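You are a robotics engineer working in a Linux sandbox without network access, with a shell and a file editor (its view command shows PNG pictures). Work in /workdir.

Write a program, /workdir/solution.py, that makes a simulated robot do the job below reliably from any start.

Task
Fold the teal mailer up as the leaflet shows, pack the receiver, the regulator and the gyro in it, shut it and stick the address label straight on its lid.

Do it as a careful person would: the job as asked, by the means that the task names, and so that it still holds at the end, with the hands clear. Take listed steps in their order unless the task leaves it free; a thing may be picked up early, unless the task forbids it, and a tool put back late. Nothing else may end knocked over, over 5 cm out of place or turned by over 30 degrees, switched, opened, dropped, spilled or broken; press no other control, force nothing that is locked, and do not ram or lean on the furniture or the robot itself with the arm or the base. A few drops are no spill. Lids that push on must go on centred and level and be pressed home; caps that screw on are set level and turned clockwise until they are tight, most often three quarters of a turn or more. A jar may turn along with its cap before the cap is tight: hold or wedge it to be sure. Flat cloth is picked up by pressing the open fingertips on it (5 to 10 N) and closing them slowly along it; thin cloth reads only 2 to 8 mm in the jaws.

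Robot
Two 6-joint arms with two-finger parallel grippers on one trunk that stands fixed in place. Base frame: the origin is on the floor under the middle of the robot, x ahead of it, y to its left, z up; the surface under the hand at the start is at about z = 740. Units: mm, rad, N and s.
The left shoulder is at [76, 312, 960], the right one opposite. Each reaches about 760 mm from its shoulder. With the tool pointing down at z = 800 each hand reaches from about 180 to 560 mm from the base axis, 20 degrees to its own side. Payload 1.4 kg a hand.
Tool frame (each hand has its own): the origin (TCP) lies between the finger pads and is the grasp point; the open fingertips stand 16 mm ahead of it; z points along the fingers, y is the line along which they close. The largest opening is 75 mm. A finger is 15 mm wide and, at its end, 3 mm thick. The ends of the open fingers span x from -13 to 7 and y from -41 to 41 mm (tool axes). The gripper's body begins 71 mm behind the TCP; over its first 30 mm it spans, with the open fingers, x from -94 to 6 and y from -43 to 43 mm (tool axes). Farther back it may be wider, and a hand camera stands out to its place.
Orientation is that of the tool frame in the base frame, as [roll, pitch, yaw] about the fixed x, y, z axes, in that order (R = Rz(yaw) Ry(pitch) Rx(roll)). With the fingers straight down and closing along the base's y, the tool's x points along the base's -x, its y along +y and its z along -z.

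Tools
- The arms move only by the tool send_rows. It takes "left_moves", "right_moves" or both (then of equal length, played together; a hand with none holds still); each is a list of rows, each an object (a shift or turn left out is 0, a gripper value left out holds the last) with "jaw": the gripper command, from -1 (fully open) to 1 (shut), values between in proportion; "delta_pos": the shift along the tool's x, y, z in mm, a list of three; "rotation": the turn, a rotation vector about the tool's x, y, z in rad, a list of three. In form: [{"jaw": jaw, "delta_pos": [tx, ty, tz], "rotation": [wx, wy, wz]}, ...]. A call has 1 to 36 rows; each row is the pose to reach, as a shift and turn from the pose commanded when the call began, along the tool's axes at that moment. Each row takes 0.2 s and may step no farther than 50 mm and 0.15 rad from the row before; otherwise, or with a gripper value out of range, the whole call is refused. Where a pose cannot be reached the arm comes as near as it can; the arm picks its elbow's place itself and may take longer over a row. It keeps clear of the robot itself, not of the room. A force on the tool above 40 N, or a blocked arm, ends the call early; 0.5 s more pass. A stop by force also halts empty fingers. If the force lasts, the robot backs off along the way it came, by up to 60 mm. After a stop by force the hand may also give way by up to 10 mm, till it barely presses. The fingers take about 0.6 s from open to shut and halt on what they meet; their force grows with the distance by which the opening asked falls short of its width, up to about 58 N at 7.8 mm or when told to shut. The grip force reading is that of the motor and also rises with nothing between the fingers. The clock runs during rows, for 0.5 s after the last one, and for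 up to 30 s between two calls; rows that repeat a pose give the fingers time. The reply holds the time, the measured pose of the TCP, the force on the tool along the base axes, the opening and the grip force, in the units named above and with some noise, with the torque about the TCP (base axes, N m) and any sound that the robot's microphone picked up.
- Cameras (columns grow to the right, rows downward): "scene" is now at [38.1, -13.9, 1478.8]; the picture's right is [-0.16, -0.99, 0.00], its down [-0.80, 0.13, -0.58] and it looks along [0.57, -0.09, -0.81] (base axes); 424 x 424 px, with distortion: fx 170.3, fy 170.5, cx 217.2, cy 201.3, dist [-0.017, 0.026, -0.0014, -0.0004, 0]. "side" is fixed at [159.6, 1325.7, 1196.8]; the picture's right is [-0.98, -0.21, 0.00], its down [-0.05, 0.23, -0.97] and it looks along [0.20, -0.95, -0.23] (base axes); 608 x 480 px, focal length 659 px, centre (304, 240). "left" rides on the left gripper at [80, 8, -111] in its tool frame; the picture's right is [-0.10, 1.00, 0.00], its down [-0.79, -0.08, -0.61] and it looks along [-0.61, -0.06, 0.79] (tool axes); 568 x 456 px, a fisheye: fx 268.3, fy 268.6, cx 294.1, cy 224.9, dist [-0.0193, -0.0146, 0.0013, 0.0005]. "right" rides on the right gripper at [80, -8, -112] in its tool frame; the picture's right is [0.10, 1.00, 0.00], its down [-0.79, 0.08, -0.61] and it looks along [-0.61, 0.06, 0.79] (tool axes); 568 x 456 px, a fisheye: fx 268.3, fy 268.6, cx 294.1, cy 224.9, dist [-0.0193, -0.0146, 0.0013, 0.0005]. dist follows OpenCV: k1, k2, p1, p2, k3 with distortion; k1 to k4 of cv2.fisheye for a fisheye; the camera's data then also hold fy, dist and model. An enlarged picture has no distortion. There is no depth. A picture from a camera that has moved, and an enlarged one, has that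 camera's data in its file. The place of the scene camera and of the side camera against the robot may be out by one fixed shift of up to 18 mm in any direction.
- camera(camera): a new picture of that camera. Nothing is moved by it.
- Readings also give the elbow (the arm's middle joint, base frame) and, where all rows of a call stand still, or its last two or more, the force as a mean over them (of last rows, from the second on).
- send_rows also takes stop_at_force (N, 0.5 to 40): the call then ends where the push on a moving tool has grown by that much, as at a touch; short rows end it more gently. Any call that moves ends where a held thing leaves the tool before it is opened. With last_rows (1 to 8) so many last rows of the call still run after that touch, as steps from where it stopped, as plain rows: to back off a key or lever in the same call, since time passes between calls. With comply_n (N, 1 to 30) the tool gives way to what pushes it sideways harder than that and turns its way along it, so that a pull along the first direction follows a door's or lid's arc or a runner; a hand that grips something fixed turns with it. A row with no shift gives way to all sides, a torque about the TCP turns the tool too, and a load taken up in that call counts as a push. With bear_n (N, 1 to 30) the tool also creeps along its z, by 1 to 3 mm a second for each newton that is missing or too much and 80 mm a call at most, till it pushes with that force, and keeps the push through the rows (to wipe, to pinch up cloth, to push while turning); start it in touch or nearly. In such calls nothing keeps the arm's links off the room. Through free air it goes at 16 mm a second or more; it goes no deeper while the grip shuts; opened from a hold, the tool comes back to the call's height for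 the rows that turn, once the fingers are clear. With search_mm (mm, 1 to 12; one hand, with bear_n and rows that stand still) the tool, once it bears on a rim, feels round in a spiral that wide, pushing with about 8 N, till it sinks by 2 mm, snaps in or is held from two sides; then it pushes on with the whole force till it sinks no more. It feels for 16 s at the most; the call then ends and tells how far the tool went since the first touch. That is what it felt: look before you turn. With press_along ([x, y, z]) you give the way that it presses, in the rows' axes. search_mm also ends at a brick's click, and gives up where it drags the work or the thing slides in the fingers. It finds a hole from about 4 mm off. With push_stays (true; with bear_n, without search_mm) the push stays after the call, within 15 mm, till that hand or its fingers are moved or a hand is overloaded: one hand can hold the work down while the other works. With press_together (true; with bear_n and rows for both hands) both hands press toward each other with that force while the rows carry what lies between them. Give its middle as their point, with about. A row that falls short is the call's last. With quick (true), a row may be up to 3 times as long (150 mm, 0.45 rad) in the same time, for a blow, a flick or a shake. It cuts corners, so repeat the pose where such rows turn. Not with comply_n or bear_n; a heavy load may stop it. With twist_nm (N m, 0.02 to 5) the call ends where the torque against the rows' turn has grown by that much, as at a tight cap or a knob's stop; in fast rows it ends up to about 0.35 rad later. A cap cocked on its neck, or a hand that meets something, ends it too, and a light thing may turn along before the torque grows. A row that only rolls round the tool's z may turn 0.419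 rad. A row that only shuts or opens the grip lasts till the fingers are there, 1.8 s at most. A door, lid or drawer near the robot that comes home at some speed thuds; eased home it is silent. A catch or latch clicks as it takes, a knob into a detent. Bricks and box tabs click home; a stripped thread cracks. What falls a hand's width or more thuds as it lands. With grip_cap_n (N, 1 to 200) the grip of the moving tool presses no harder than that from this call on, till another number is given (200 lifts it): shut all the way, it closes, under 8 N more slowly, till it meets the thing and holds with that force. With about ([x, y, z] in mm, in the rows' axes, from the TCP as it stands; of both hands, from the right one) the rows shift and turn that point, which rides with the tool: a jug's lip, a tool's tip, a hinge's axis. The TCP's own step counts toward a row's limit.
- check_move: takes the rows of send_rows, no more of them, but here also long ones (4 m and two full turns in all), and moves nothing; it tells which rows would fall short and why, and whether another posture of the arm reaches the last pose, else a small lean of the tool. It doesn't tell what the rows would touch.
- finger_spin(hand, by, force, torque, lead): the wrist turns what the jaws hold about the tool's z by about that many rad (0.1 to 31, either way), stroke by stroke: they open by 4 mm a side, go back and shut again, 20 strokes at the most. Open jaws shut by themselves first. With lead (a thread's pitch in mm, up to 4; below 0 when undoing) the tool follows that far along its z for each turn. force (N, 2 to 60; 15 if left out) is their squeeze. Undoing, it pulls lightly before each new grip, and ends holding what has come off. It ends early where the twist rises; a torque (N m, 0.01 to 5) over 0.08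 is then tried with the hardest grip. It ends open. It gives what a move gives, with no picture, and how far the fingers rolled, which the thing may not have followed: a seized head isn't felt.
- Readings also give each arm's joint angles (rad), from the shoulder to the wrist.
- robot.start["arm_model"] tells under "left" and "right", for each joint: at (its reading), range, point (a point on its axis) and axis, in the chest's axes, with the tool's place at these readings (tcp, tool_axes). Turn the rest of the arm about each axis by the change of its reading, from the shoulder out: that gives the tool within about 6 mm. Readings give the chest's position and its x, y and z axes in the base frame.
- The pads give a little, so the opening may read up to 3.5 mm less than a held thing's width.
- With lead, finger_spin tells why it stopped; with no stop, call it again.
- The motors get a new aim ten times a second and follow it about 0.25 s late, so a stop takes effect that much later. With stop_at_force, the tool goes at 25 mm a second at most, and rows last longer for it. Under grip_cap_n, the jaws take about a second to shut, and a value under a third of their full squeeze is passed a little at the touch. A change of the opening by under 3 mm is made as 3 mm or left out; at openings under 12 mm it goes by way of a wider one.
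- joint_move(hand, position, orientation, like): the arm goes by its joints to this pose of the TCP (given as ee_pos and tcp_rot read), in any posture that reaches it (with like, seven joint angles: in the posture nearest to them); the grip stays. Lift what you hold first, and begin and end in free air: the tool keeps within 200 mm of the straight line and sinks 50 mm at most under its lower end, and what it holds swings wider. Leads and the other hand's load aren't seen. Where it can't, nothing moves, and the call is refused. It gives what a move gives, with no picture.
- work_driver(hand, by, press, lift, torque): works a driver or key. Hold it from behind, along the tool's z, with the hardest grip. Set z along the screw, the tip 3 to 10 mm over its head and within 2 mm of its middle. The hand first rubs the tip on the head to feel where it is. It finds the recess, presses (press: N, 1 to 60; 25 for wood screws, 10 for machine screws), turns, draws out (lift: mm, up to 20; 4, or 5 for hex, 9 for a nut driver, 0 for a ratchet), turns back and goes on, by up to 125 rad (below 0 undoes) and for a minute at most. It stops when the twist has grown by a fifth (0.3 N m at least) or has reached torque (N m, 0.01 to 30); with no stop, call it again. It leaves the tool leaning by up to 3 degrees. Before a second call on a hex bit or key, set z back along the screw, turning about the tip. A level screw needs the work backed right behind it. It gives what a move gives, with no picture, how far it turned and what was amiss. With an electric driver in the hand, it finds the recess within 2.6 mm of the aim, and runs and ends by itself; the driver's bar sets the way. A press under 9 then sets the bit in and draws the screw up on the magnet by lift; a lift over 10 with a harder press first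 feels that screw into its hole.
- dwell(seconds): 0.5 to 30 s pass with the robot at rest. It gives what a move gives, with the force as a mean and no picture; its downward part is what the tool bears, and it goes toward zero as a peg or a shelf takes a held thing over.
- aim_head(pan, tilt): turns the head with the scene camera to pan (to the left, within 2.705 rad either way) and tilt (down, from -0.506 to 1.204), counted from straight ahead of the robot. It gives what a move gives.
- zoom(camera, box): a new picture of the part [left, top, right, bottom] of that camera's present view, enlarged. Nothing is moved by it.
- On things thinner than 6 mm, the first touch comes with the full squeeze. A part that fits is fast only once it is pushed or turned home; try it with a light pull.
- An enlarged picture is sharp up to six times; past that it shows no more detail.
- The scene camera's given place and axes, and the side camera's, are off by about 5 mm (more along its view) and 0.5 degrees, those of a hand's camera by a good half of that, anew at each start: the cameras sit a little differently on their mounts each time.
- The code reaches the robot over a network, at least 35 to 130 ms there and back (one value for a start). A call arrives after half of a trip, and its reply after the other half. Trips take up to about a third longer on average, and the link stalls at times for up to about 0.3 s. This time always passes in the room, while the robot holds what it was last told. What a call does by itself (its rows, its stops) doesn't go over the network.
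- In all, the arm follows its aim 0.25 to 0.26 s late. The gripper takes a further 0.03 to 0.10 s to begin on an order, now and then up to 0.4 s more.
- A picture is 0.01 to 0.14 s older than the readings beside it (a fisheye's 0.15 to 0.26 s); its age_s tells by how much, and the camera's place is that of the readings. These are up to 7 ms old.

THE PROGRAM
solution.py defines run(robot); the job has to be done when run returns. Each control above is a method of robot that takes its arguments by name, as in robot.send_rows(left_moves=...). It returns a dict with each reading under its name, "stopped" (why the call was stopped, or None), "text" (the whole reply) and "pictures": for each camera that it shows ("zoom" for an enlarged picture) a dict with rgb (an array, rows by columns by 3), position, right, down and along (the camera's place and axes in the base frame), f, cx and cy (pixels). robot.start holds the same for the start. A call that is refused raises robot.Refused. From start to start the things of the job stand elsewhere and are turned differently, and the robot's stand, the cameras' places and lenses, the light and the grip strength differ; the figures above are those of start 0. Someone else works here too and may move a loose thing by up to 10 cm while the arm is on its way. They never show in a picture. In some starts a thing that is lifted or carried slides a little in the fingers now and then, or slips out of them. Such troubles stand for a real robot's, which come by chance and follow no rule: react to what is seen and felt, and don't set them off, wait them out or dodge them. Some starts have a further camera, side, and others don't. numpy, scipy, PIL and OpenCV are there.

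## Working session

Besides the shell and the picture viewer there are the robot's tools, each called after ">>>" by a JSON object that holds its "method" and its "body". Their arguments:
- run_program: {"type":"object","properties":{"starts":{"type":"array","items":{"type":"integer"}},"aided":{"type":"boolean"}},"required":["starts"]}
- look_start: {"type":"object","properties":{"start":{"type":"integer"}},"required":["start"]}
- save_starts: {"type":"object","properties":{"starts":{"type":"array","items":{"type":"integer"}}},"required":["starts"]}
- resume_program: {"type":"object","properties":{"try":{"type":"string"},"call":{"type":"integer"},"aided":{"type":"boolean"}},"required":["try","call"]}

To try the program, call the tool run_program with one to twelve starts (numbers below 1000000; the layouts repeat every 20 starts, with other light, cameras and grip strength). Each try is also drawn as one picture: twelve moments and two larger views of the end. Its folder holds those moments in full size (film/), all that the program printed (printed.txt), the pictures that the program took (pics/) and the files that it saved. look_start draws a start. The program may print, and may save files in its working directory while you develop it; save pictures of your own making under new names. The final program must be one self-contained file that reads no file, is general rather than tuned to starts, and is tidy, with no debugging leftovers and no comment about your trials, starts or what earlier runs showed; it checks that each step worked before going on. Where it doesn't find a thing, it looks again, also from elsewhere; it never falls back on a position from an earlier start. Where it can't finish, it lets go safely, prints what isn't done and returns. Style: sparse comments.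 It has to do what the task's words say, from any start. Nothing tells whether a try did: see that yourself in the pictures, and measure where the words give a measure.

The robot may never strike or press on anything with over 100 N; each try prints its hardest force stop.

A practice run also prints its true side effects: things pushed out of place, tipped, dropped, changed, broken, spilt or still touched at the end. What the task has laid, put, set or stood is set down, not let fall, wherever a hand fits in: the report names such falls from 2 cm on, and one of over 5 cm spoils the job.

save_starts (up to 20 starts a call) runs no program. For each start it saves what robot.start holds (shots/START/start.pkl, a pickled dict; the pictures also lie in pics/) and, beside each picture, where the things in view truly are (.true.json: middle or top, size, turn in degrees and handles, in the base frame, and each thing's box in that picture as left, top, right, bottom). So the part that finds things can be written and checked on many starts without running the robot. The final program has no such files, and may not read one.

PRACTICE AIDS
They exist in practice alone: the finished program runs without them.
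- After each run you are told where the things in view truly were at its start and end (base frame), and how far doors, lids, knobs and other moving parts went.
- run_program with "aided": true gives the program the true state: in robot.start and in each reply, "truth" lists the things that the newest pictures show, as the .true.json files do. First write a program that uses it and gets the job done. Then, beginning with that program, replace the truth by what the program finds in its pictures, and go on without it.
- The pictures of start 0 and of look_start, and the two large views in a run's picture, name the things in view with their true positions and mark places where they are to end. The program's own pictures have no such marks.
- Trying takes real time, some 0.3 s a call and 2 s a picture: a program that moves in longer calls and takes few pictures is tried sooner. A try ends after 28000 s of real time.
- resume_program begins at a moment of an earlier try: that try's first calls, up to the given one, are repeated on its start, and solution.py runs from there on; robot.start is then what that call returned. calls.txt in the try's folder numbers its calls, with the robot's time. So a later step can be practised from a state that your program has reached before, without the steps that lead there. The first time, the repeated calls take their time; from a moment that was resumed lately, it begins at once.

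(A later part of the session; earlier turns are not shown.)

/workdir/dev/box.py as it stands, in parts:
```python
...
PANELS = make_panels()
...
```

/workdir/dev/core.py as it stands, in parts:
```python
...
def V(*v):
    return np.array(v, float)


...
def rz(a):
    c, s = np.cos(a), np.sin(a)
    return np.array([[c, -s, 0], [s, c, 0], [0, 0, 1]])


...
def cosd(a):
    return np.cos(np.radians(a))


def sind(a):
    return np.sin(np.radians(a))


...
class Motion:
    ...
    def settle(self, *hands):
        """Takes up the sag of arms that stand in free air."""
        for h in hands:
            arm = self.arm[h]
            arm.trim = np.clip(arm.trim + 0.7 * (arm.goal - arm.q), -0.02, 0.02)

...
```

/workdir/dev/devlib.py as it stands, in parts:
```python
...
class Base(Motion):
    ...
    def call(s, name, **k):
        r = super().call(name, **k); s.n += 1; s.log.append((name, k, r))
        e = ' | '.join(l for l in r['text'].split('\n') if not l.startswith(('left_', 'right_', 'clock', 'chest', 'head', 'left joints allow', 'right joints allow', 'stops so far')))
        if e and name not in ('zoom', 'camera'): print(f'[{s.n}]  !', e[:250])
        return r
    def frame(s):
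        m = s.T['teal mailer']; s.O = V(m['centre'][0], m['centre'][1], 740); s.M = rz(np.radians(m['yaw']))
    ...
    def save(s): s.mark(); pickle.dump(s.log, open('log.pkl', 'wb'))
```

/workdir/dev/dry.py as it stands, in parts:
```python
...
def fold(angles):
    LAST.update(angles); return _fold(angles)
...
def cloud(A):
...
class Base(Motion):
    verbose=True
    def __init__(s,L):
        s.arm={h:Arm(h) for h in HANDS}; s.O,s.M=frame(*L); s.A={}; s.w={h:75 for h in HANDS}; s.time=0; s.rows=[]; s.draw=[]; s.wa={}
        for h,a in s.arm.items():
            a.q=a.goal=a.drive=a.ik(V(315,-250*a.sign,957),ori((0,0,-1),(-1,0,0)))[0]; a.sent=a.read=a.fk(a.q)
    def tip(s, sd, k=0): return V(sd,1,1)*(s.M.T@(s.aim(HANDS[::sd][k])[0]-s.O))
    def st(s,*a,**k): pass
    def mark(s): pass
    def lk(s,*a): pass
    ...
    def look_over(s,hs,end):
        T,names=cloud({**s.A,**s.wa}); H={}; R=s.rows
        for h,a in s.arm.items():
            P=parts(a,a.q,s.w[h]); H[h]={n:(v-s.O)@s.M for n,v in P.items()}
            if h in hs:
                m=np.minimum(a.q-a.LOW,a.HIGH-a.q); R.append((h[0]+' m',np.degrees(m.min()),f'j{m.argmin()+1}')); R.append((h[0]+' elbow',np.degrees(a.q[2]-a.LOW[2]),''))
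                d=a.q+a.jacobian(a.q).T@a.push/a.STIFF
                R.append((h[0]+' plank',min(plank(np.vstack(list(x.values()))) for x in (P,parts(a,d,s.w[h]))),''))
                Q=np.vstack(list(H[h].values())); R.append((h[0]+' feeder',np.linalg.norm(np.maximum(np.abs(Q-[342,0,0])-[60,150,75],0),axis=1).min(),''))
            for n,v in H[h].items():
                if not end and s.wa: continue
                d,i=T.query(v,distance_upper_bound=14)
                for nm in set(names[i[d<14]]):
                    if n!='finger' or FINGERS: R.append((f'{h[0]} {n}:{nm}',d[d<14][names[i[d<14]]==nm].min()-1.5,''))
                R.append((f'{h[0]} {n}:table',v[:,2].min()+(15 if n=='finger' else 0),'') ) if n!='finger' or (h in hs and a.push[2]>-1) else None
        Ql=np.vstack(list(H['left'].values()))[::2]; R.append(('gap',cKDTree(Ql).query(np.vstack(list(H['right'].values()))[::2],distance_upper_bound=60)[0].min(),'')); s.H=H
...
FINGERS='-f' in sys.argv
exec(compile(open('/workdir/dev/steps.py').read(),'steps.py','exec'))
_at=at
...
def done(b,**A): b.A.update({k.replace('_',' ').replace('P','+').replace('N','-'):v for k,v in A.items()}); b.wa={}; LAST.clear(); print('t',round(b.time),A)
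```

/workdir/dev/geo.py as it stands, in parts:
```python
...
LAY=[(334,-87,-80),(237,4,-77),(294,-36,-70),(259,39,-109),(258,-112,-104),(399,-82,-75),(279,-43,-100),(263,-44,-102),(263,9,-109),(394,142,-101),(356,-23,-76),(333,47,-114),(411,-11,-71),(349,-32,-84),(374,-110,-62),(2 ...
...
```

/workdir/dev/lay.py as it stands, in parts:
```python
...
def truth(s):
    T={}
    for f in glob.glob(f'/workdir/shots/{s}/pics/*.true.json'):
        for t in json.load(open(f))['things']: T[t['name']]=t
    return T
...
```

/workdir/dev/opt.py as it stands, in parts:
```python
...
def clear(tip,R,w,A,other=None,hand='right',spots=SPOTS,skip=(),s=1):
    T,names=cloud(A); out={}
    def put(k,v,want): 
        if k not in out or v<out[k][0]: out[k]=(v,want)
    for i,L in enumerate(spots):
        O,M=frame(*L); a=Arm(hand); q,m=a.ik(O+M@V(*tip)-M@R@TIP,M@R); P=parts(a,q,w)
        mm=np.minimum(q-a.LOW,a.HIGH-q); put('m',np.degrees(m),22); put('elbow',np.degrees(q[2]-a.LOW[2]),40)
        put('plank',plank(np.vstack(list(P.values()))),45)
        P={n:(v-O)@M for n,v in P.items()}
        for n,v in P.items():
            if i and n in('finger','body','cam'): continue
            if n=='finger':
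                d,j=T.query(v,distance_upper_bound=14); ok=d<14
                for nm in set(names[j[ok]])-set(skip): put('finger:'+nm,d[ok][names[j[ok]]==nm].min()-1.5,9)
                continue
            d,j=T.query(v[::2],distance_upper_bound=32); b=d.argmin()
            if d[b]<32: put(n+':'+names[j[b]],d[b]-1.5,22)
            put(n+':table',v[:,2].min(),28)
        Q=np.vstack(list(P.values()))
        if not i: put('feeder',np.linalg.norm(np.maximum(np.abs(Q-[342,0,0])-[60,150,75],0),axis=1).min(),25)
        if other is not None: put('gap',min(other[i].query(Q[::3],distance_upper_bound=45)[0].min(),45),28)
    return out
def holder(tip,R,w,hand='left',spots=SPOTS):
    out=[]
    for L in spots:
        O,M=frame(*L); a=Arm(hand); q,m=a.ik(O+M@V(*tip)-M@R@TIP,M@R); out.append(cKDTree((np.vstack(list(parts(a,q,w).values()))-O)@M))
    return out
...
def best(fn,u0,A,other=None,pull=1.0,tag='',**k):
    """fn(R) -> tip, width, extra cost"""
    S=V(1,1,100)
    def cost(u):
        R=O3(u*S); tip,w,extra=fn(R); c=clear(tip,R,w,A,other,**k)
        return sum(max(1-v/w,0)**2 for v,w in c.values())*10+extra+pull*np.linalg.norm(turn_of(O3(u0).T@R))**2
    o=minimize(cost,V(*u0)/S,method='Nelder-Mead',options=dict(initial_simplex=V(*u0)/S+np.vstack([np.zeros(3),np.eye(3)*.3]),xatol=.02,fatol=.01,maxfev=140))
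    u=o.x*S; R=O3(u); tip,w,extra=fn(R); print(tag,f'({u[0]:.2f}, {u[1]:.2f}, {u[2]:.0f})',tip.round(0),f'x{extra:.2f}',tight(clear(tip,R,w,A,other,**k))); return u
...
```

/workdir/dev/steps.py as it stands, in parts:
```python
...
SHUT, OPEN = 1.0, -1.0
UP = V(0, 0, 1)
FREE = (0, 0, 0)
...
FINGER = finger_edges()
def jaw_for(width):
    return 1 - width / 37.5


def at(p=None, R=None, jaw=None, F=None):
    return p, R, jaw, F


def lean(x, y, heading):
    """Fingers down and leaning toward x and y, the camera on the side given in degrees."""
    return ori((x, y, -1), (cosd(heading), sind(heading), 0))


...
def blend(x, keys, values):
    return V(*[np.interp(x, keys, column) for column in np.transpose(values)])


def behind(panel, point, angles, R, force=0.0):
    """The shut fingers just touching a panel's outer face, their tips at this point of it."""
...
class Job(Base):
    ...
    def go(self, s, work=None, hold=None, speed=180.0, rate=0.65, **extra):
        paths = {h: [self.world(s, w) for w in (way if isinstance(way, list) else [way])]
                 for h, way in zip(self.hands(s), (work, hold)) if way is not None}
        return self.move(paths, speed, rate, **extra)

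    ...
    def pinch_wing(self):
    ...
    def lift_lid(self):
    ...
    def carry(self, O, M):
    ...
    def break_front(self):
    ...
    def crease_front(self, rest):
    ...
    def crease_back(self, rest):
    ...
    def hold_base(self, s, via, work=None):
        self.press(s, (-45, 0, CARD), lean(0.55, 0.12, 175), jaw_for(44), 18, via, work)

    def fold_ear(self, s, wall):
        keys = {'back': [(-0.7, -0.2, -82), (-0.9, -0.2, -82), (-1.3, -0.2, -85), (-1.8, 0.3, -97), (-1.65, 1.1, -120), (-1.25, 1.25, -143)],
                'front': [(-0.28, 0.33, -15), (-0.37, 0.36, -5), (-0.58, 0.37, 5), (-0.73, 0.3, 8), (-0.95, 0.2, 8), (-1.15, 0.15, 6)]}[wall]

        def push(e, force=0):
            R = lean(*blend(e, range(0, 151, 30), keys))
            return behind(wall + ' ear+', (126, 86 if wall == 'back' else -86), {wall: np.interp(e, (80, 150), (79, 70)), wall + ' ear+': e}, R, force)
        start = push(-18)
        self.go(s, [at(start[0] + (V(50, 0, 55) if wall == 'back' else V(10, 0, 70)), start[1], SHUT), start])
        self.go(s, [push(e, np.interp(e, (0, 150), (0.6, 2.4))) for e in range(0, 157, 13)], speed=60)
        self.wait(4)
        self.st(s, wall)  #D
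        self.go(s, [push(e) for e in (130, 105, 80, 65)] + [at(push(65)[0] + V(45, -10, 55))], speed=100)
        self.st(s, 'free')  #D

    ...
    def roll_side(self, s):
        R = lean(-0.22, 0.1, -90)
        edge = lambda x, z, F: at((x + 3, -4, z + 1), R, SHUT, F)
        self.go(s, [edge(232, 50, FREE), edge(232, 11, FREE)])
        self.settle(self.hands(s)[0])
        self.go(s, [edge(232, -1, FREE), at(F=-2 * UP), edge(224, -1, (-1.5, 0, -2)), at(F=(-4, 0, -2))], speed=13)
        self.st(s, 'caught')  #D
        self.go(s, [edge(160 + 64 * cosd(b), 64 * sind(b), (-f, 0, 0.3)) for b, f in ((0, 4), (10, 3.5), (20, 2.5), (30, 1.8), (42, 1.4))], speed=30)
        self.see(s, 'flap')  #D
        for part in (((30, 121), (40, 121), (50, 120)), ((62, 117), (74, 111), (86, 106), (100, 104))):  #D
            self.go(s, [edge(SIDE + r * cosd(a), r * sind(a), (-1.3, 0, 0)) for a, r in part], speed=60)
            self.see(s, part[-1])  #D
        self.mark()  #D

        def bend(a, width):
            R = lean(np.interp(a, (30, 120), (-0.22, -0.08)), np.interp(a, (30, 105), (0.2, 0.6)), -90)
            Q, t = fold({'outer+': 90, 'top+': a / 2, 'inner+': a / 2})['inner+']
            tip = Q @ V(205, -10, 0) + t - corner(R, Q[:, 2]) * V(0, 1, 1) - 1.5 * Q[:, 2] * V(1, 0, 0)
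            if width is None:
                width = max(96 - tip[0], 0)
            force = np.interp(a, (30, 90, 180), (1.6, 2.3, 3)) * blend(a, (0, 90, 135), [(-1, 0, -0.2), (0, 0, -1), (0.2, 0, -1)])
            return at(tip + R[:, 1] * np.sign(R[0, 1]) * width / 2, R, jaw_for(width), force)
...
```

View /workdir/pics/a.png

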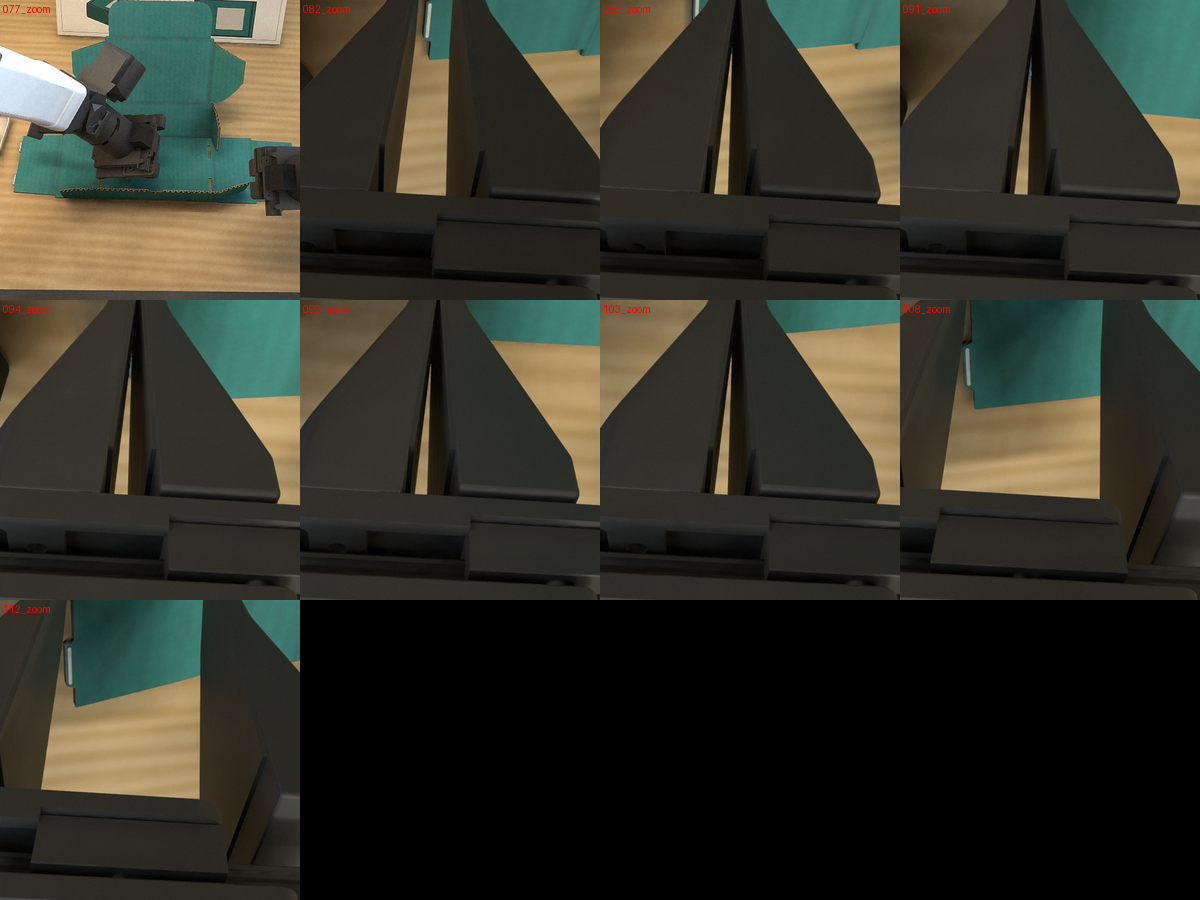

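```bash
cd /workdir/dev; cat lay.py; cat > t13.py <<'EOF'
from lay import *
for s in range(20):
    T=truth(s); print(s,{n:(t['centre'][:2],t.get('yaw')) for n,t in T.items() if n in('address label','label feeder','receiver','gyro','regulator') or 'tray' in n}) if s in(0,18) else None
EOF
python3 t13.py
```

```text
import json,glob,numpy as np,cv2,sys
sys.path.insert(0,'/workdir/dev')
exec(open('/workdir/dev/core.py').read()+open('/workdir/dev/box.py').read())
def truth(s):
    T={}
    for f in glob.glob(f'/workdir/shots/{s}/pics/*.true.json'):
        for t in json.load(open(f))['things']: T[t['name']]=t
    return T
if __name__=='__main__':
  ims=[]
  for s in range(20):
    T=truth(s); im=np.full((270,380,3),255,np.uint8)
    U=lambda P:(np.c_[190-P[:,1]*.32,265-(P[:,0]-50)*.32]).astype(np.int32)
    def rect(c,yaw,a,b,col): cv2.polylines(im,[U(np.array([(a,b),(-a,b),(-a,-b),(a,-b)])@rz(np.radians(yaw))[:2,:2].T+c[:2])],True,col)
    m=T['teal mailer']
    for n,p in PANELS.items(): cv2.polylines(im,[U(np.array(p[3])@rz(np.radians(m['yaw']))[:2,:2].T+m['centre'][:2])],True,(150,150,0))
    P=np.array([T[n]['centre'] for n in ('receiver','regulator','gyro') if n in T]); d=np.linalg.svd(P[:,:2]-P[:,:2].mean(0))[2][0]
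    rect(P.mean(0),np.degrees(np.arctan2(d[1],d[0])),125,70,(100,100,100))
    l=T.get('address label')
    if l: rect(V(*l['centre'])+rz(np.radians(l['yaw']))@V(0,48,0),l['yaw'],60,59,(0,0,0)); rect(V(*l['centre']),l['yaw'],42,35,(0,0,255))
    rect(V(0,0),0,160,450,(0,120,200)); rect(V(390,0),90,227,57,(255,0,255))
    cv2.putText(im,str(s),(3,14),0,.5,(0,0,0)); ims.append(im)
  cv2.imwrite('/workdir/pics/a.png',np.vstack([np.hstack(ims[i:i+5]) for i in range(0,20,5)]))
0 {'receiver': ([533.0, 291.0], 17.0), 'regulator': ([559.0, 221.0], 24.0), 'gyro': ([507.0, 362.0], 26.0), 'address label': ([354.0, -434.0], -109.0), 'field tray': ([445.0, 580.0], 0.0)}
18 {'receiver': ([422.0, 374.0], -10.0), 'regulator': ([412.0, 300.0], -3.0), 'gyro': ([432.0, 449.0], -1.0), 'address label': ([358.0, -368.0], -70.0)}
```

```bash
cd /workdir/dev; cat > t13.py <<'EOF'
from lay import *
def outline(c,yaw,a,b):
    g=np.linspace(-1,1,60); P=np.vstack([np.c_[g*a,0*g+s*b] for s in(1,-1)]+[np.c_[0*g+s*a,g*b] for s in(1,-1)])
    return P@rz(np.radians(yaw))[:2,:2].T+c[:2]
def obst(s):
    T=truth(s); P=np.array([T[n]['centre'] for n in ('receiver','regulator','gyro')]); d=np.linalg.svd(P[:,:2]-P[:,:2].mean(0))[2][0]
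    l=T['address label']; c=V(*l['centre'])
    return outline(P.mean(0),np.degrees(np.arctan2(d[1],d[0])),125,70), np.vstack([outline(c+rz(np.radians(l['yaw']))@V(0,48,0),l['yaw'],60,59),outline(c,l['yaw'],42,35)]),T
if __name__=='__main__':
  for s in range(20):
    A,B,T=obst(s); m=T['teal mailer']; o=[]
    for lo,hi in ((325,455),(250,650)):
        a=A[(A[:,0]>lo)&(A[:,0]<hi),1]; b=B[(B[:,0]>lo)&(B[:,0]<hi+50),1]
        o.append((round(a.min()) if len(a) else 999, round(b.max()) if len(b) else -999))
    print(s,m['centre'][:2],m['yaw'],o,o[0][0]-o[0][1],[T[n]['centre'][:2] for n in ('receiver','regulator','gyro')],T['address label']['centre'][:2],T['address label']['yaw'])
EOF
python3 t13.py | tr -d ' ' | sed 's/\.0//g'; python3 lay.py
```

```text
0[334,-87]-80[(301,-374),(150,-374)]675[[533,291],[559,221],[507,362]][354,-434]-109
1[237,4]-77[(311,-284),(275,-277)]595[[443,393],[510,360],[376,426]][278,-338]-98
2[294,-36]-70[(279,-300),(210,-296)]579[[483,345],[540,296],[426,394]][249,-356]-93
3[259,39]-109[(288,-269),(251,-250)]557[[484,353],[556,332],[412,373]][272,-309]-116
4[258,-112]-104[(138,-406),(138,-405)]544[[343,270],[335,195],[351,345]][328,-466]-94
5[399,-82]-75[(235,-392),(153,-392)]627[[596,251],[527,280],[665,222]][391,-485]-70
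6[279,-43]-100[(263,-296),(231,-296)]559[[565,332],[637,352],[493,312]][318,-404]-58
7[263,-44]-102[(201,-304),(201,-303)]505[[308,342],[262,402],[353,283]][251,-363]-91
8[263,9]-109[(212,-349),(205,-349)]561[[463,336],[470,411],[455,262]][327,-410]-106
9[394,142]-101[(999,-238),(269,-237)]1237[[649,411],[607,350],[691,473]][433,-299]-89
10[356,-23]-76[(346,-394),(179,-394)]740[[542,322],[512,390],[572,253]][371,-451]-122
11[333,47]-114[(357,-263),(326,-263)]620[[554,412],[480,424],[628,400]][359,-356]-70
12[411,-11]-71[(999,-266),(217,-266)]1265[[618,360],[584,427],[652,294]][442,-373]-59
13[349,-32]-84[(309,-295),(299,-295)]604[[393,412],[462,440],[323,383]][341,-354]-115
14[374,-110]-62[(207,-357),(132,-357)]564[[519,252],[453,287],[586,217]][410,-433]-81
15[257,-3]-98[(342,-283),(331,-272)]625[[355,417],[281,406],[430,428]][252,-333]-98
16[277,-100]-113[(176,-391),(172,-389)]567[[254,297],[258,222],[250,372]][306,-448]-115
17[348,-40]-73[(152,-394),(152,-394)]546[[559,240],[485,229],[633,252]][351,-458]-88
18[311,-14]-72[(244,-275),(241,-275)]519[[422,374],[412,300],[432,449]][358,-368]-70
19[281,49]-76[(250,-260),(250,-260)]510[[439,394],[477,329],[400,458]][305,-338]-80
```

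View /workdir/pics/a.png

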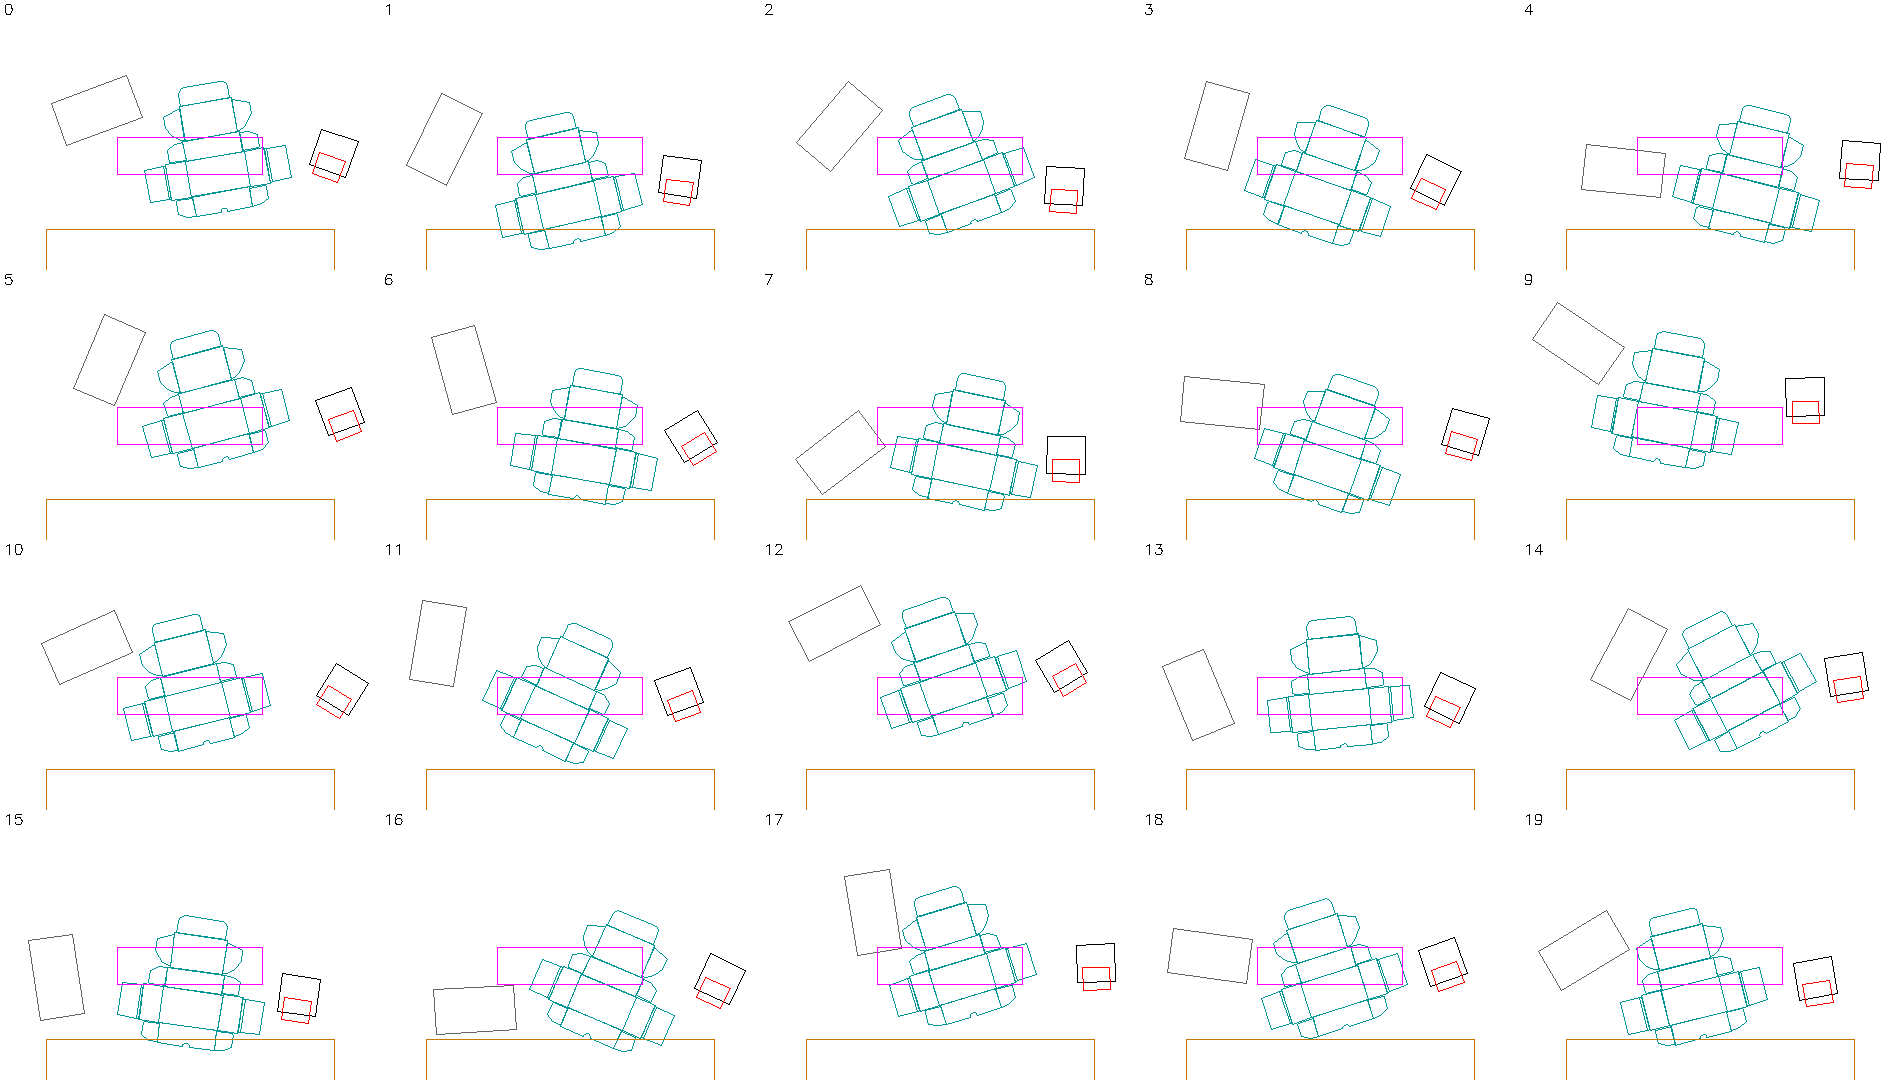

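```bash
cd /workdir/dev; cat >> opt.py <<'EOF'
def lever(panel,point,A,want,weight=.02):
    """cost when the finger's contact lies nearer to the crease than want"""
    _,c,way,outline=PANELS[panel]; outline=np.array(outline,np.float32)
    def fn(R):
        p=behind(panel,point,A,R)[0]; Q,t=fold(A)[panel]
        P=(np.vstack([FINGER,FINGER*V(1,-1,1)])@R.T+p-t)@Q; P=P[[cv2.pointPolygonTest(outline,(x,y),True)>-3 for x,y,z in P]]
        w=np.exp((P[:,2]-P[:,2].max())/1.5); r=((P[:,:2]-c)@way*w).sum()/w.sum(); fn.r=r
        return p,0,weight*max(want-r,0)**2+.01*max(-(Q.T@(p-t))[2]-7,0)**2
    return fn
EOF
sed -i 's/^SPOTS=.*/SPOTS=[(390,20,-90),(390,-90,-90),(390,110,-90)]/' opt.py
cat > o1.py <<'EOF'
from opt import *
A={'front':79,'back':70,'wing+':33,'back ear+':85}
other=holder((-45,0,3),lean(.55,.12,175),44)
u=(-.4,.45,-15)
for e in (0,30,60,90,120,150):
    B={**A,'front ear+':e,'front':np.interp(e,(80,150),(83,68))}; f=lever('front ear+',(124,-96),B,31); u=best(f,u,B,other,skip=('front ear+',),tag=f'front {e}',pull=1); print('   lever',round(f.r))
keys=[(-0.7, -0.2, -82), (-0.9, -0.2, -82), (-1.3, -0.2, -85), (-1.8, 0.3, -97), (-1.65, 1.1, -120), (-1.25, 1.25, -143)]
for e,k in zip(range(0,151,30),keys):
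    f=lever('back ear+',(126,86),{**A,'back ear+':e},31); f(lean(*k)); print(e,round(f.r),end='; ')
EOF
python3 o1.py
```

```text
front 0 (-0.37, 0.35, -7) [124. -66.  40.] x0.00 m=22
   lever 31
front 30 (-0.40, 0.29, 22) [122. -49.  42.] x0.01 m=22
   lever 30
front 60 (-0.62, 0.13, 13) [114. -36.  44.] x0.02 
   lever 30
front 90 (-0.64, 0.13, 13) [ 99. -29.  46.] x0.00 
   lever 32
front 120 (-0.68, 0.10, 13) [ 80. -35.  49.] x0.00 
   lever 34
front 150 (-0.68, 0.10, 13) [ 64. -50.  47.] x0.00 
   lever 37
0 44; 30 43; 60 42; 90 40; 120 38; 150 31; 
```

```bash
cd /workdir/dev; python3 - <<'EOF'
s=open('steps.py').read()
s=s.replace("[(-0.28, 0.33, -15), (-0.37, 0.36, -5), (-0.58, 0.37, 5), (-0.73, 0.3, 8), (-0.95, 0.2, 8), (-1.15, 0.15, 6)]","[(-0.5, 0.45, -8), (-0.55, 0.35, 8), (-0.65, 0.2, 11), (-0.68, 0.13, 11), (-0.7, 0.1, 11), (-0.7, 0.1, 11)]")
s=s.replace("(126, 86 if wall == 'back' else -86)","(126, 86) if wall == 'back' else (125, -93)")
s=s.replace("np.interp(e, (0, 150), (0.6, 2.4))","np.interp(e, (0, 150), (1.1, 2.6))")
s=s.replace("R = lean(-0.22, 0.1, -90)\n        edge = lambda x, z, F: at((x + 3, -4, z + 1), R, SHUT, F)","R = lean(-0.03, 0.03, -90)\n        edge = lambda x, z, F: at((x + 2, 0, z), R, SHUT, F)")
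s=s.replace("[edge(232, -1, FREE), at(F=-2 * UP), edge(224, -1, (-1.5, 0, -2)), at(F=(-4, 0, -2))]","[edge(232, -2, FREE), at(F=-3 * UP), edge(224, -2, (-2, 0, -2.5)), at(F=(-4.5, 0, -2))]")
s=s.replace("((0, 4), (10, 3.5), (20, 2.5), (30, 1.8), (42, 1.4))","((0, 4.5), (10, 4), (20, 2.8), (30, 2), (42, 1.5))")
s=s.replace("np.interp(a, (30, 120), (-0.22, -0.08))","np.interp(a, (30, 120), (-0.15, -0.08))")
open('steps.py','w').write(s)
s=open('dry.py').read()
s=s.replace("np.abs(Q-[342,0,0])","np.abs(Q-[s.feeder+60,0,0])").replace("verbose=True","verbose=True; feeder=250")
open('dry.py','w').write(s)
EOF
cat > d1.py <<'EOF'
from dry import *
b=Job(LAY[18]); G=frame(390,-20,-90)
b.pinch_wing(); b.lift_lid(); done(b,back=50,wingP=33); b.carry(*G); b.break_front(); done(b,front=26,back=40)
b.crease_front(26); done(b,front=79); b.crease_back(42); done(b,back=77)
b.hold_base(-1,[at((-160,-10,150))],[at(F=FREE),at((203,0,60))]); b.fold_ear(-1,'back'); done(b,back_earN=85,back=60); b.fold_ear(-1,'front'); done(b,front_earN=85,front=65)
b.roll_side(-1); done(b,outerN=90,topN=90,innerN=90)
EOF
python3 d1.py | grep -v "finger:table=17"| tail -n +8
cat > e.py <<'EOF'
def run(robot):
    b = Job(robot)
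    def look(P=(0,30,20), half=240):
        b.lk('scene', P, half); b.st(1, 'look'); b.frame(); b.mark()
    b.hold_base(-1,[at((-160,-10,150))],[at(F=FREE),at((203,0,60))]); b.fold_ear(-1,'back'); b.fold_ear(-1,'front'); look()
    b.roll_side(-1); look((-60,0,30),130)
    b.save()
EOF
```

```text
t 43 {'back': 50, 'wingP': 33}
  break_front:139 gap=18 l wrist:lid=8
t 69 {'front': 26, 'back': 40}
t 92 {'front': 79}
t 120 {'back': 77}
  hold_base:185 r finger:table=13
  fold_ear:195 l m=16j4 l elbow=37 l body:wing-=6
  fold_ear:196 l body:wing-=1
  fold_ear:199 l body:wing-=7
t 145 {'back_earN': 85, 'back': 60}
t 159 {'front_earN': 85, 'front': 65}
  roll_side:210 l finger:table=13
  roll_side:212 l finger:table=15
  roll_side:237 l plank=26
t 188 {'outerN': 90, 'topN': 90, 'innerN': 90}
```

```bash
cd /workdir/dev; python3 - <<'EOF'
s=open('opt.py').read()
s=s.replace("    T,names=cloud(A); out={}\n","""    if isinstance(A,list):
        out={}
        for i,a in enumerate(A):
            for k,v in clear(tip,R,w,a,other,hand,spots[:1] if i else spots,skip).items():
                if k not in out or v[0]<out[k][0]: out[k]=v
        return out
    T,names=cloud(A); out={}
""").replace("[342,0,0]","[390,0,0]")
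open('opt.py','w').write(s)
EOF
cat > o1.py <<'EOF'
from opt import *
other=holder((-45,0,3),lean(.55,.12,175),44)
keys=[(-0.9, -0.2, -82), (-1.1, -0.2, -82), (-1.5, -0.2, -85), (-1.8, 0.3, -97), (-1.65, 1.1, -120), (-1.25, 1.25, -143)]
for e,u in zip(range(0,151,30),keys):
    w=np.interp(e,(80,150),(82,72)); A={'front':79,'back':w,'back ear+':e}
    f=lever('back ear+',(126,86),A,30); u=best(f,u,[A,{**A,'wing+':35}],other,skip=('back ear+',),tag=f'back {e}',pull=.5)
EOF
python3 o1.py
```

```text
back 0 (-1.15, -0.17, -86) [126.  69.  30.] x0.00 m=22
back 30 (-1.22, -0.20, -81) [125.  50.  32.] x0.00 body:wing+=22
back 60 (-1.69, -0.19, -87) [113.  33.  35.] x0.00 body:wing+=22
back 90 (-2.01, 0.39, -100) [94. 26. 36.] x0.00 body:wing+=22
back 120 (-1.67, 1.11, -120) [75. 32. 38.] x0.00 
back 150 (-1.24, 1.36, -147) [60. 46. 36.] x0.00 body:table=28 body:wing+=22
```

```bash
cd /workdir/dev; python3 - <<'EOF'
s=open('steps.py').read()
s=s.replace("[(-0.7, -0.2, -82), (-0.9, -0.2, -82), (-1.3, -0.2, -85), (-1.8, 0.3, -97), (-1.65, 1.1, -120), (-1.25, 1.25, -143)]","[(-1.15, -0.17, -86), (-1.25, -0.2, -82), (-1.7, -0.2, -87), (-2, 0.4, -100), (-1.7, 1.1, -120), (-1.25, 1.35, -146)]")
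open('steps.py','w').write(s)
EOF
python3 d1.py | grep fold_ear; cd ..; ./mk dev/e.py 40 43
```

```text
(no output)
```

>>> {"method": "resume_program", "body": {"try": "040_start18", "call": 43, "aided": true}}

```text
start 18: the program ran to its end; ended at 193 s after 37 calls; force stops 0; side effects: ml box is still touched; picture: runs/042_start18/film.png
truly, at the start (base frame, mm): teal mailer middle [311.0, -14.0, 741.0], turned -72.0 degrees; receiver middle [422.0, 374.0, 752.0], turned -10.0 degrees; teal mailer inside top [315.0, -13.0, 743.0], turned -72.0 degrees; regulator middle [412.0, 300.0, 753.0], turned -3.0 degrees; gyro middle [432.0, 449.0, 752.0], turned -1.0 degrees; address label middle [358.0, -368.0, 815.0], turned -70.0 degrees; teal mailer front wall middle [227.0, -40.0, 741.0], turned to 0.0 degrees (shut 90.0, open 0.0); sunscreen middle [265.0, 585.0, 781.0], turned -100.0 degrees; teal mailer right front ear middle [263.0, -150.0, 741.0], turned to -0.0 degrees (shut 90.0, open 0.0); teal mailer right outer wall middle [349.0, -133.0, 741.0], turned to -0.0 degrees (shut 90.0, open 0.0); teal mailer right wall top middle [359.0, -166.0, 741.0], turned to 0.0 degrees (shut 90.0, open 0.0); teal mailer back wall middle [395.0, 13.0, 741.0], turned to -0.0 degrees (shut 90.0, open 0.0); teal mailer left front ear middle [194.0, 69.0, 741.0], turned to -0.0 degrees (shut 90.0, open 0.0); teal mailer right back ear middle [428.0, -97.0, 741.0], turned to 0.0 degrees (shut 90.0, open 0.0); teal mailer left outer wall middle [273.0, 105.0, 741.0], turned to -0.0 degrees (shut 90.0, open 0.0); teal mailer right inner wall middle [370.0, -199.0, 741.0], turned to 0.0 degrees (shut 90.0, open 0.0)
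truly, at the end (base frame, mm): teal mailer middle [389.0, -2.0, 741.0], turned -99.0 degrees; receiver middle [422.0, 374.0, 752.0], turned -10.0 degrees; teal mailer inside top [393.0, -2.0, 743.0], turned -99.0 degrees; regulator middle [412.0, 300.0, 753.0], turned -3.0 degrees; gyro middle [432.0, 449.0, 752.0], turned -1.0 degrees; address label middle [358.0, -368.0, 815.0], turned -70.0 degrees; teal mailer right outer wall middle [370.0, -125.0, 742.0], turned to 0.0 degrees (shut 90.0, open 0.0); teal mailer left front ear middle [344.0, 121.0, 771.0], turned to 4.2 degrees (shut 90.0, open 0.0); teal mailer right front ear middle [307.0, -106.0, 770.0], turned to -1.1 degrees (shut 90.0, open 0.0); teal mailer front wall middle [325.0, 8.0, 772.0], turned to 75.1 degrees (shut 90.0, open 0.0); teal mailer right back ear middle [443.0, -126.0, 767.0], turned to -1.1 degrees (shut 90.0, open 0.0); teal mailer back wall middle [460.0, -13.0, 769.0], turned to 59.5 degrees (shut 90.0, open 0.0); teal mailer right wall top middle [365.0, -160.0, 742.0], turned to 0.0 degrees (shut 90.0, open 0.0); teal mailer left outer wall middle [408.0, 122.0, 742.0], turned to 0.0 degrees (shut 90.0, open 0.0); teal mailer left back ear middle [452.0, 80.0, 780.0], turned to 89.6 degrees (shut 90.0, open 0.0); teal mailer left wall top middle [413.0, 156.0, 742.0], turned to -0.1 degrees (shut 90.0, open 0.0)
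truly, parts that move: teal mailer front wall turns from 90 (shut) to 0 (open) degrees: 0 at the start, 0 to 136 on the way, 75.1 at the end; teal mailer right front ear turns from 90 (shut) to 0 (open) degrees: -0 at the start, -2.8 to -0 on the way, -1.1 at the end; teal mailer right outer wall turns from 90 (shut) to 0 (open) degrees: -0 at the start, -0 to 0.5 on the way, 0 at the end; teal mailer right wall top turns from 90 (shut) to 0 (open) degrees: 0 at the start, 0 to 0 on the way, 0 at the end; teal mailer back wall turns from 90 (shut) to 0 (open) degrees: -0 at the start, -0 to 75.5 on the way, 59.5 at the end; teal mailer left front ear turns from 90 (shut) to 0 (open) degrees: -0 at the start, -2.8 to 6.2 on the way, 4.2 at the end; teal mailer right back ear turns from 90 (shut) to 0 (open) degrees: 0 at the start, -1.2 to 0.1 on the way, -1.1 at the end; teal mailer left outer wall turns from 90 (shut) to 0 (open) degrees: -0 at the start, -0 to 0.5 on the way, 0 at the end
[48] back  l 60,53,38 d -1,-4,-3 F 1,-1,2 box -9,-1,1 2 Lbe=155 B=57 F=79
[49] free  l 155,22,92 d 0,1,0 F -1,0,-1 box -9,-1,1 2 F=79 Lbe=90 B=58
[52] front  l 63,-72,33 d -2,22,9 F -1,1,0 box -6,3,1 -1 Lfe=6 F=84 B=58 Lbe=90
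[53] free  l 159,-46,99 d -1,0,-1 F 0,0,-1 box -5,9,1 -5 F=80 Lfe=6 B=60
[54] look  r 48,-5,2 d -9,7,3 F 1,1,21 w43 box -5,9,1 -5 F=80 Lfe=6 B=60
MARK 54
[56] caught  l 224,0,-1 d 2,0,-1 F 6,0,2 box 0,0,1 0 F=79 B=60 Lfe=6
[57] flap  l 203,0,43 d 6,0,0 F 0,0,-1 box 0,0,1 0 F=77 B=60 Lfe=6
[58]   box 0,0,1 0 F=77 B=60 Lfe=6
[59] (50, 120)  l 166,0,92 d 7,0,0 F 0,0,-1 box 0,0,1 0 F=77 B=60 Lfe=6 Lbe=90
[60]   box 0,0,1 0 F=77 B=60 Lfe=6 Lbe=90
[61] (100, 104)  l 69,0,103 d 8,0,-1 F 1,-4,0 box 0,0,1 0 F=77 Lbe=90 B=60 Lfe=6
[62]   box 0,0,1 0 F=77 Lbe=90 B=60 Lfe=6
MARK 62
[63] 60  l 86,-8,87 d 2,4,4 F -1,2,0 w67 box 0,0,1 0 F=77 Lfe=6 Lbe=90 B=60
[64]   box 0,0,1 0 F=77 Lfe=6 Lbe=90 B=60
[65] 90  l 86,-13,62 d -4,9,9 F 0,2,0 w74 box 0,0,1 0 Lfe=6 Lbe=90 F=77 B=60
[66]   box 0,0,1 0 Lfe=6 Lbe=90 F=77 B=60
[67] 135  l 87,-18,28 d -8,13,12 F 0,0,2 w48 box 0,0,1 0 Lfe=6 Lbe=90 F=77 B=60
[68]   box 0,0,1 0 Lfe=6 Lbe=90 F=77 B=60
MARK 68
[69] 150  l 88,-18,21 d -8,13,12 F 1,-1,1 w33 box 0,0,1 0 Lfe=6 Lbe=90 F=77 B=60
[70]   box 0,0,1 0 Lfe=6 Lbe=90 F=77 B=60
[71] 165  l 93,-21,14 d -9,14,12 F 0,-1,1 w24 box 0,0,1 0 Lfe=6 Lbe=90 F=77 B=60
[72]   box 0,0,1 0 Lfe=6 Lbe=90 F=77 B=60
[73] 180  l 98,-26,9 d -9,15,13 F 0,1,0 w13 box 0,0,1 0 Lfe=6 F=77 Lbe=90 B=60
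[74]   box 0,0,1 0 Lfe=6 F=77 Lbe=90 B=60
[75] shut  l 99,-27,8 d -9,15,13 F -1,1,0 box 0,0,1 0 Lfe=6 F=77 Lbe=90 B=60
[76]   box 0,0,1 0 Lfe=6 F=77 Lbe=90 B=60
MARK 76
[77] down  l 99,-36,3 d -10,24,18 F 0,1,9 box 0,0,1 0 Lfe=4 F=75 Lbe=90 B=60
[78]   box 0,0,1 0 Lfe=4 F=75 Lbe=90 B=60
[79] free  l 89,-45,90 d 0,3,2 F -1,2,-1 w35 box 0,0,1 0 Lfe=4 F=75 B=60 Lbe=90
[80] look  r 53,-10,2 d -9,6,3 F 1,0,22 w43 box 0,0,1 0 Lfe=4 F=75 B=60 Lbe=90
MARK 80
MARK 80
```

```bash
cd /workdir/dev; cat > e.py <<'EOF'
def run(robot):
    b = Job(robot); s = -1
    keys = [(-0.5, 0.45, -8), (-0.55, 0.35, 8), (-0.65, 0.2, 11), (-0.68, 0.13, 11), (-0.7, 0.1, 11), (-0.7, 0.1, 11)]
    def push(e, force=0):
        return behind('front ear+', (125, -93), {'front': 79, 'front ear+': e}, lean(*blend(e, range(0, 151, 30), keys)), force)
    start = push(-18); b.go(s, [at(start[0] + V(10, 0, 60), start[1], SHUT), start]); b.st(s, 'start'); b.lk('scene', (-110, -60, 30), 60)
    for e in (0, 20, 40, 60):
        b.go(s, push(e, 1.2), speed=40); b.st(s, e)
        if e in (20, 60): b.lk('scene', (-110, -60, 30), 60); b.call('zoom', camera='left', box=[194, 120, 394, 320])
    b.go(s, [start, at(start[0] + V(30, 0, 60))]); b.lk('scene', (0, 0, 0), 240); b.frame()
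    for lx, speed, pad in ((-0.03, 30, 0), (-0.25, 30, 0), (-0.2, 30, 1)):
        R = lean(lx, 0.03, -90)
        off = -20 * R[:, 1] * np.sign(R[0, 1]) + V(-3, 0, 0) if pad else V(0, 0, 0)
        edge = lambda x, z, F: at(V(x + 2, 0, z) + off, R, jaw_for(40) if pad else SHUT, F)
        b.go(s, [edge(232, 40, FREE), edge(232, 11, FREE)]); b.settle('left')
        b.go(s, [edge(232, -2, FREE), at(F=-3 * UP), edge(224, -2, (-2, 0, -2.5)), at(F=(-4.5, 0, -2))], speed=13); b.st(s, f'--- {lx} {pad} caught')
        for a, f in ((0, 4.5), (4, 4.5), (10, 4), (20, 2.8), (30, 2)):
            b.go(s, edge(160 + 64 * cosd(a), 64 * sind(a), (-f, 0, 0.3)), speed=speed); b.st(s, a)
            if a == 10: b.call('zoom', camera='left', box=[244, 170, 344, 270])
        b.go(s, [at(F=FREE), edge(240, 40, FREE)])
    b.save()
EOF
cd ..; ./mk dev/e.py 42 54
```

```text
(no output)
```

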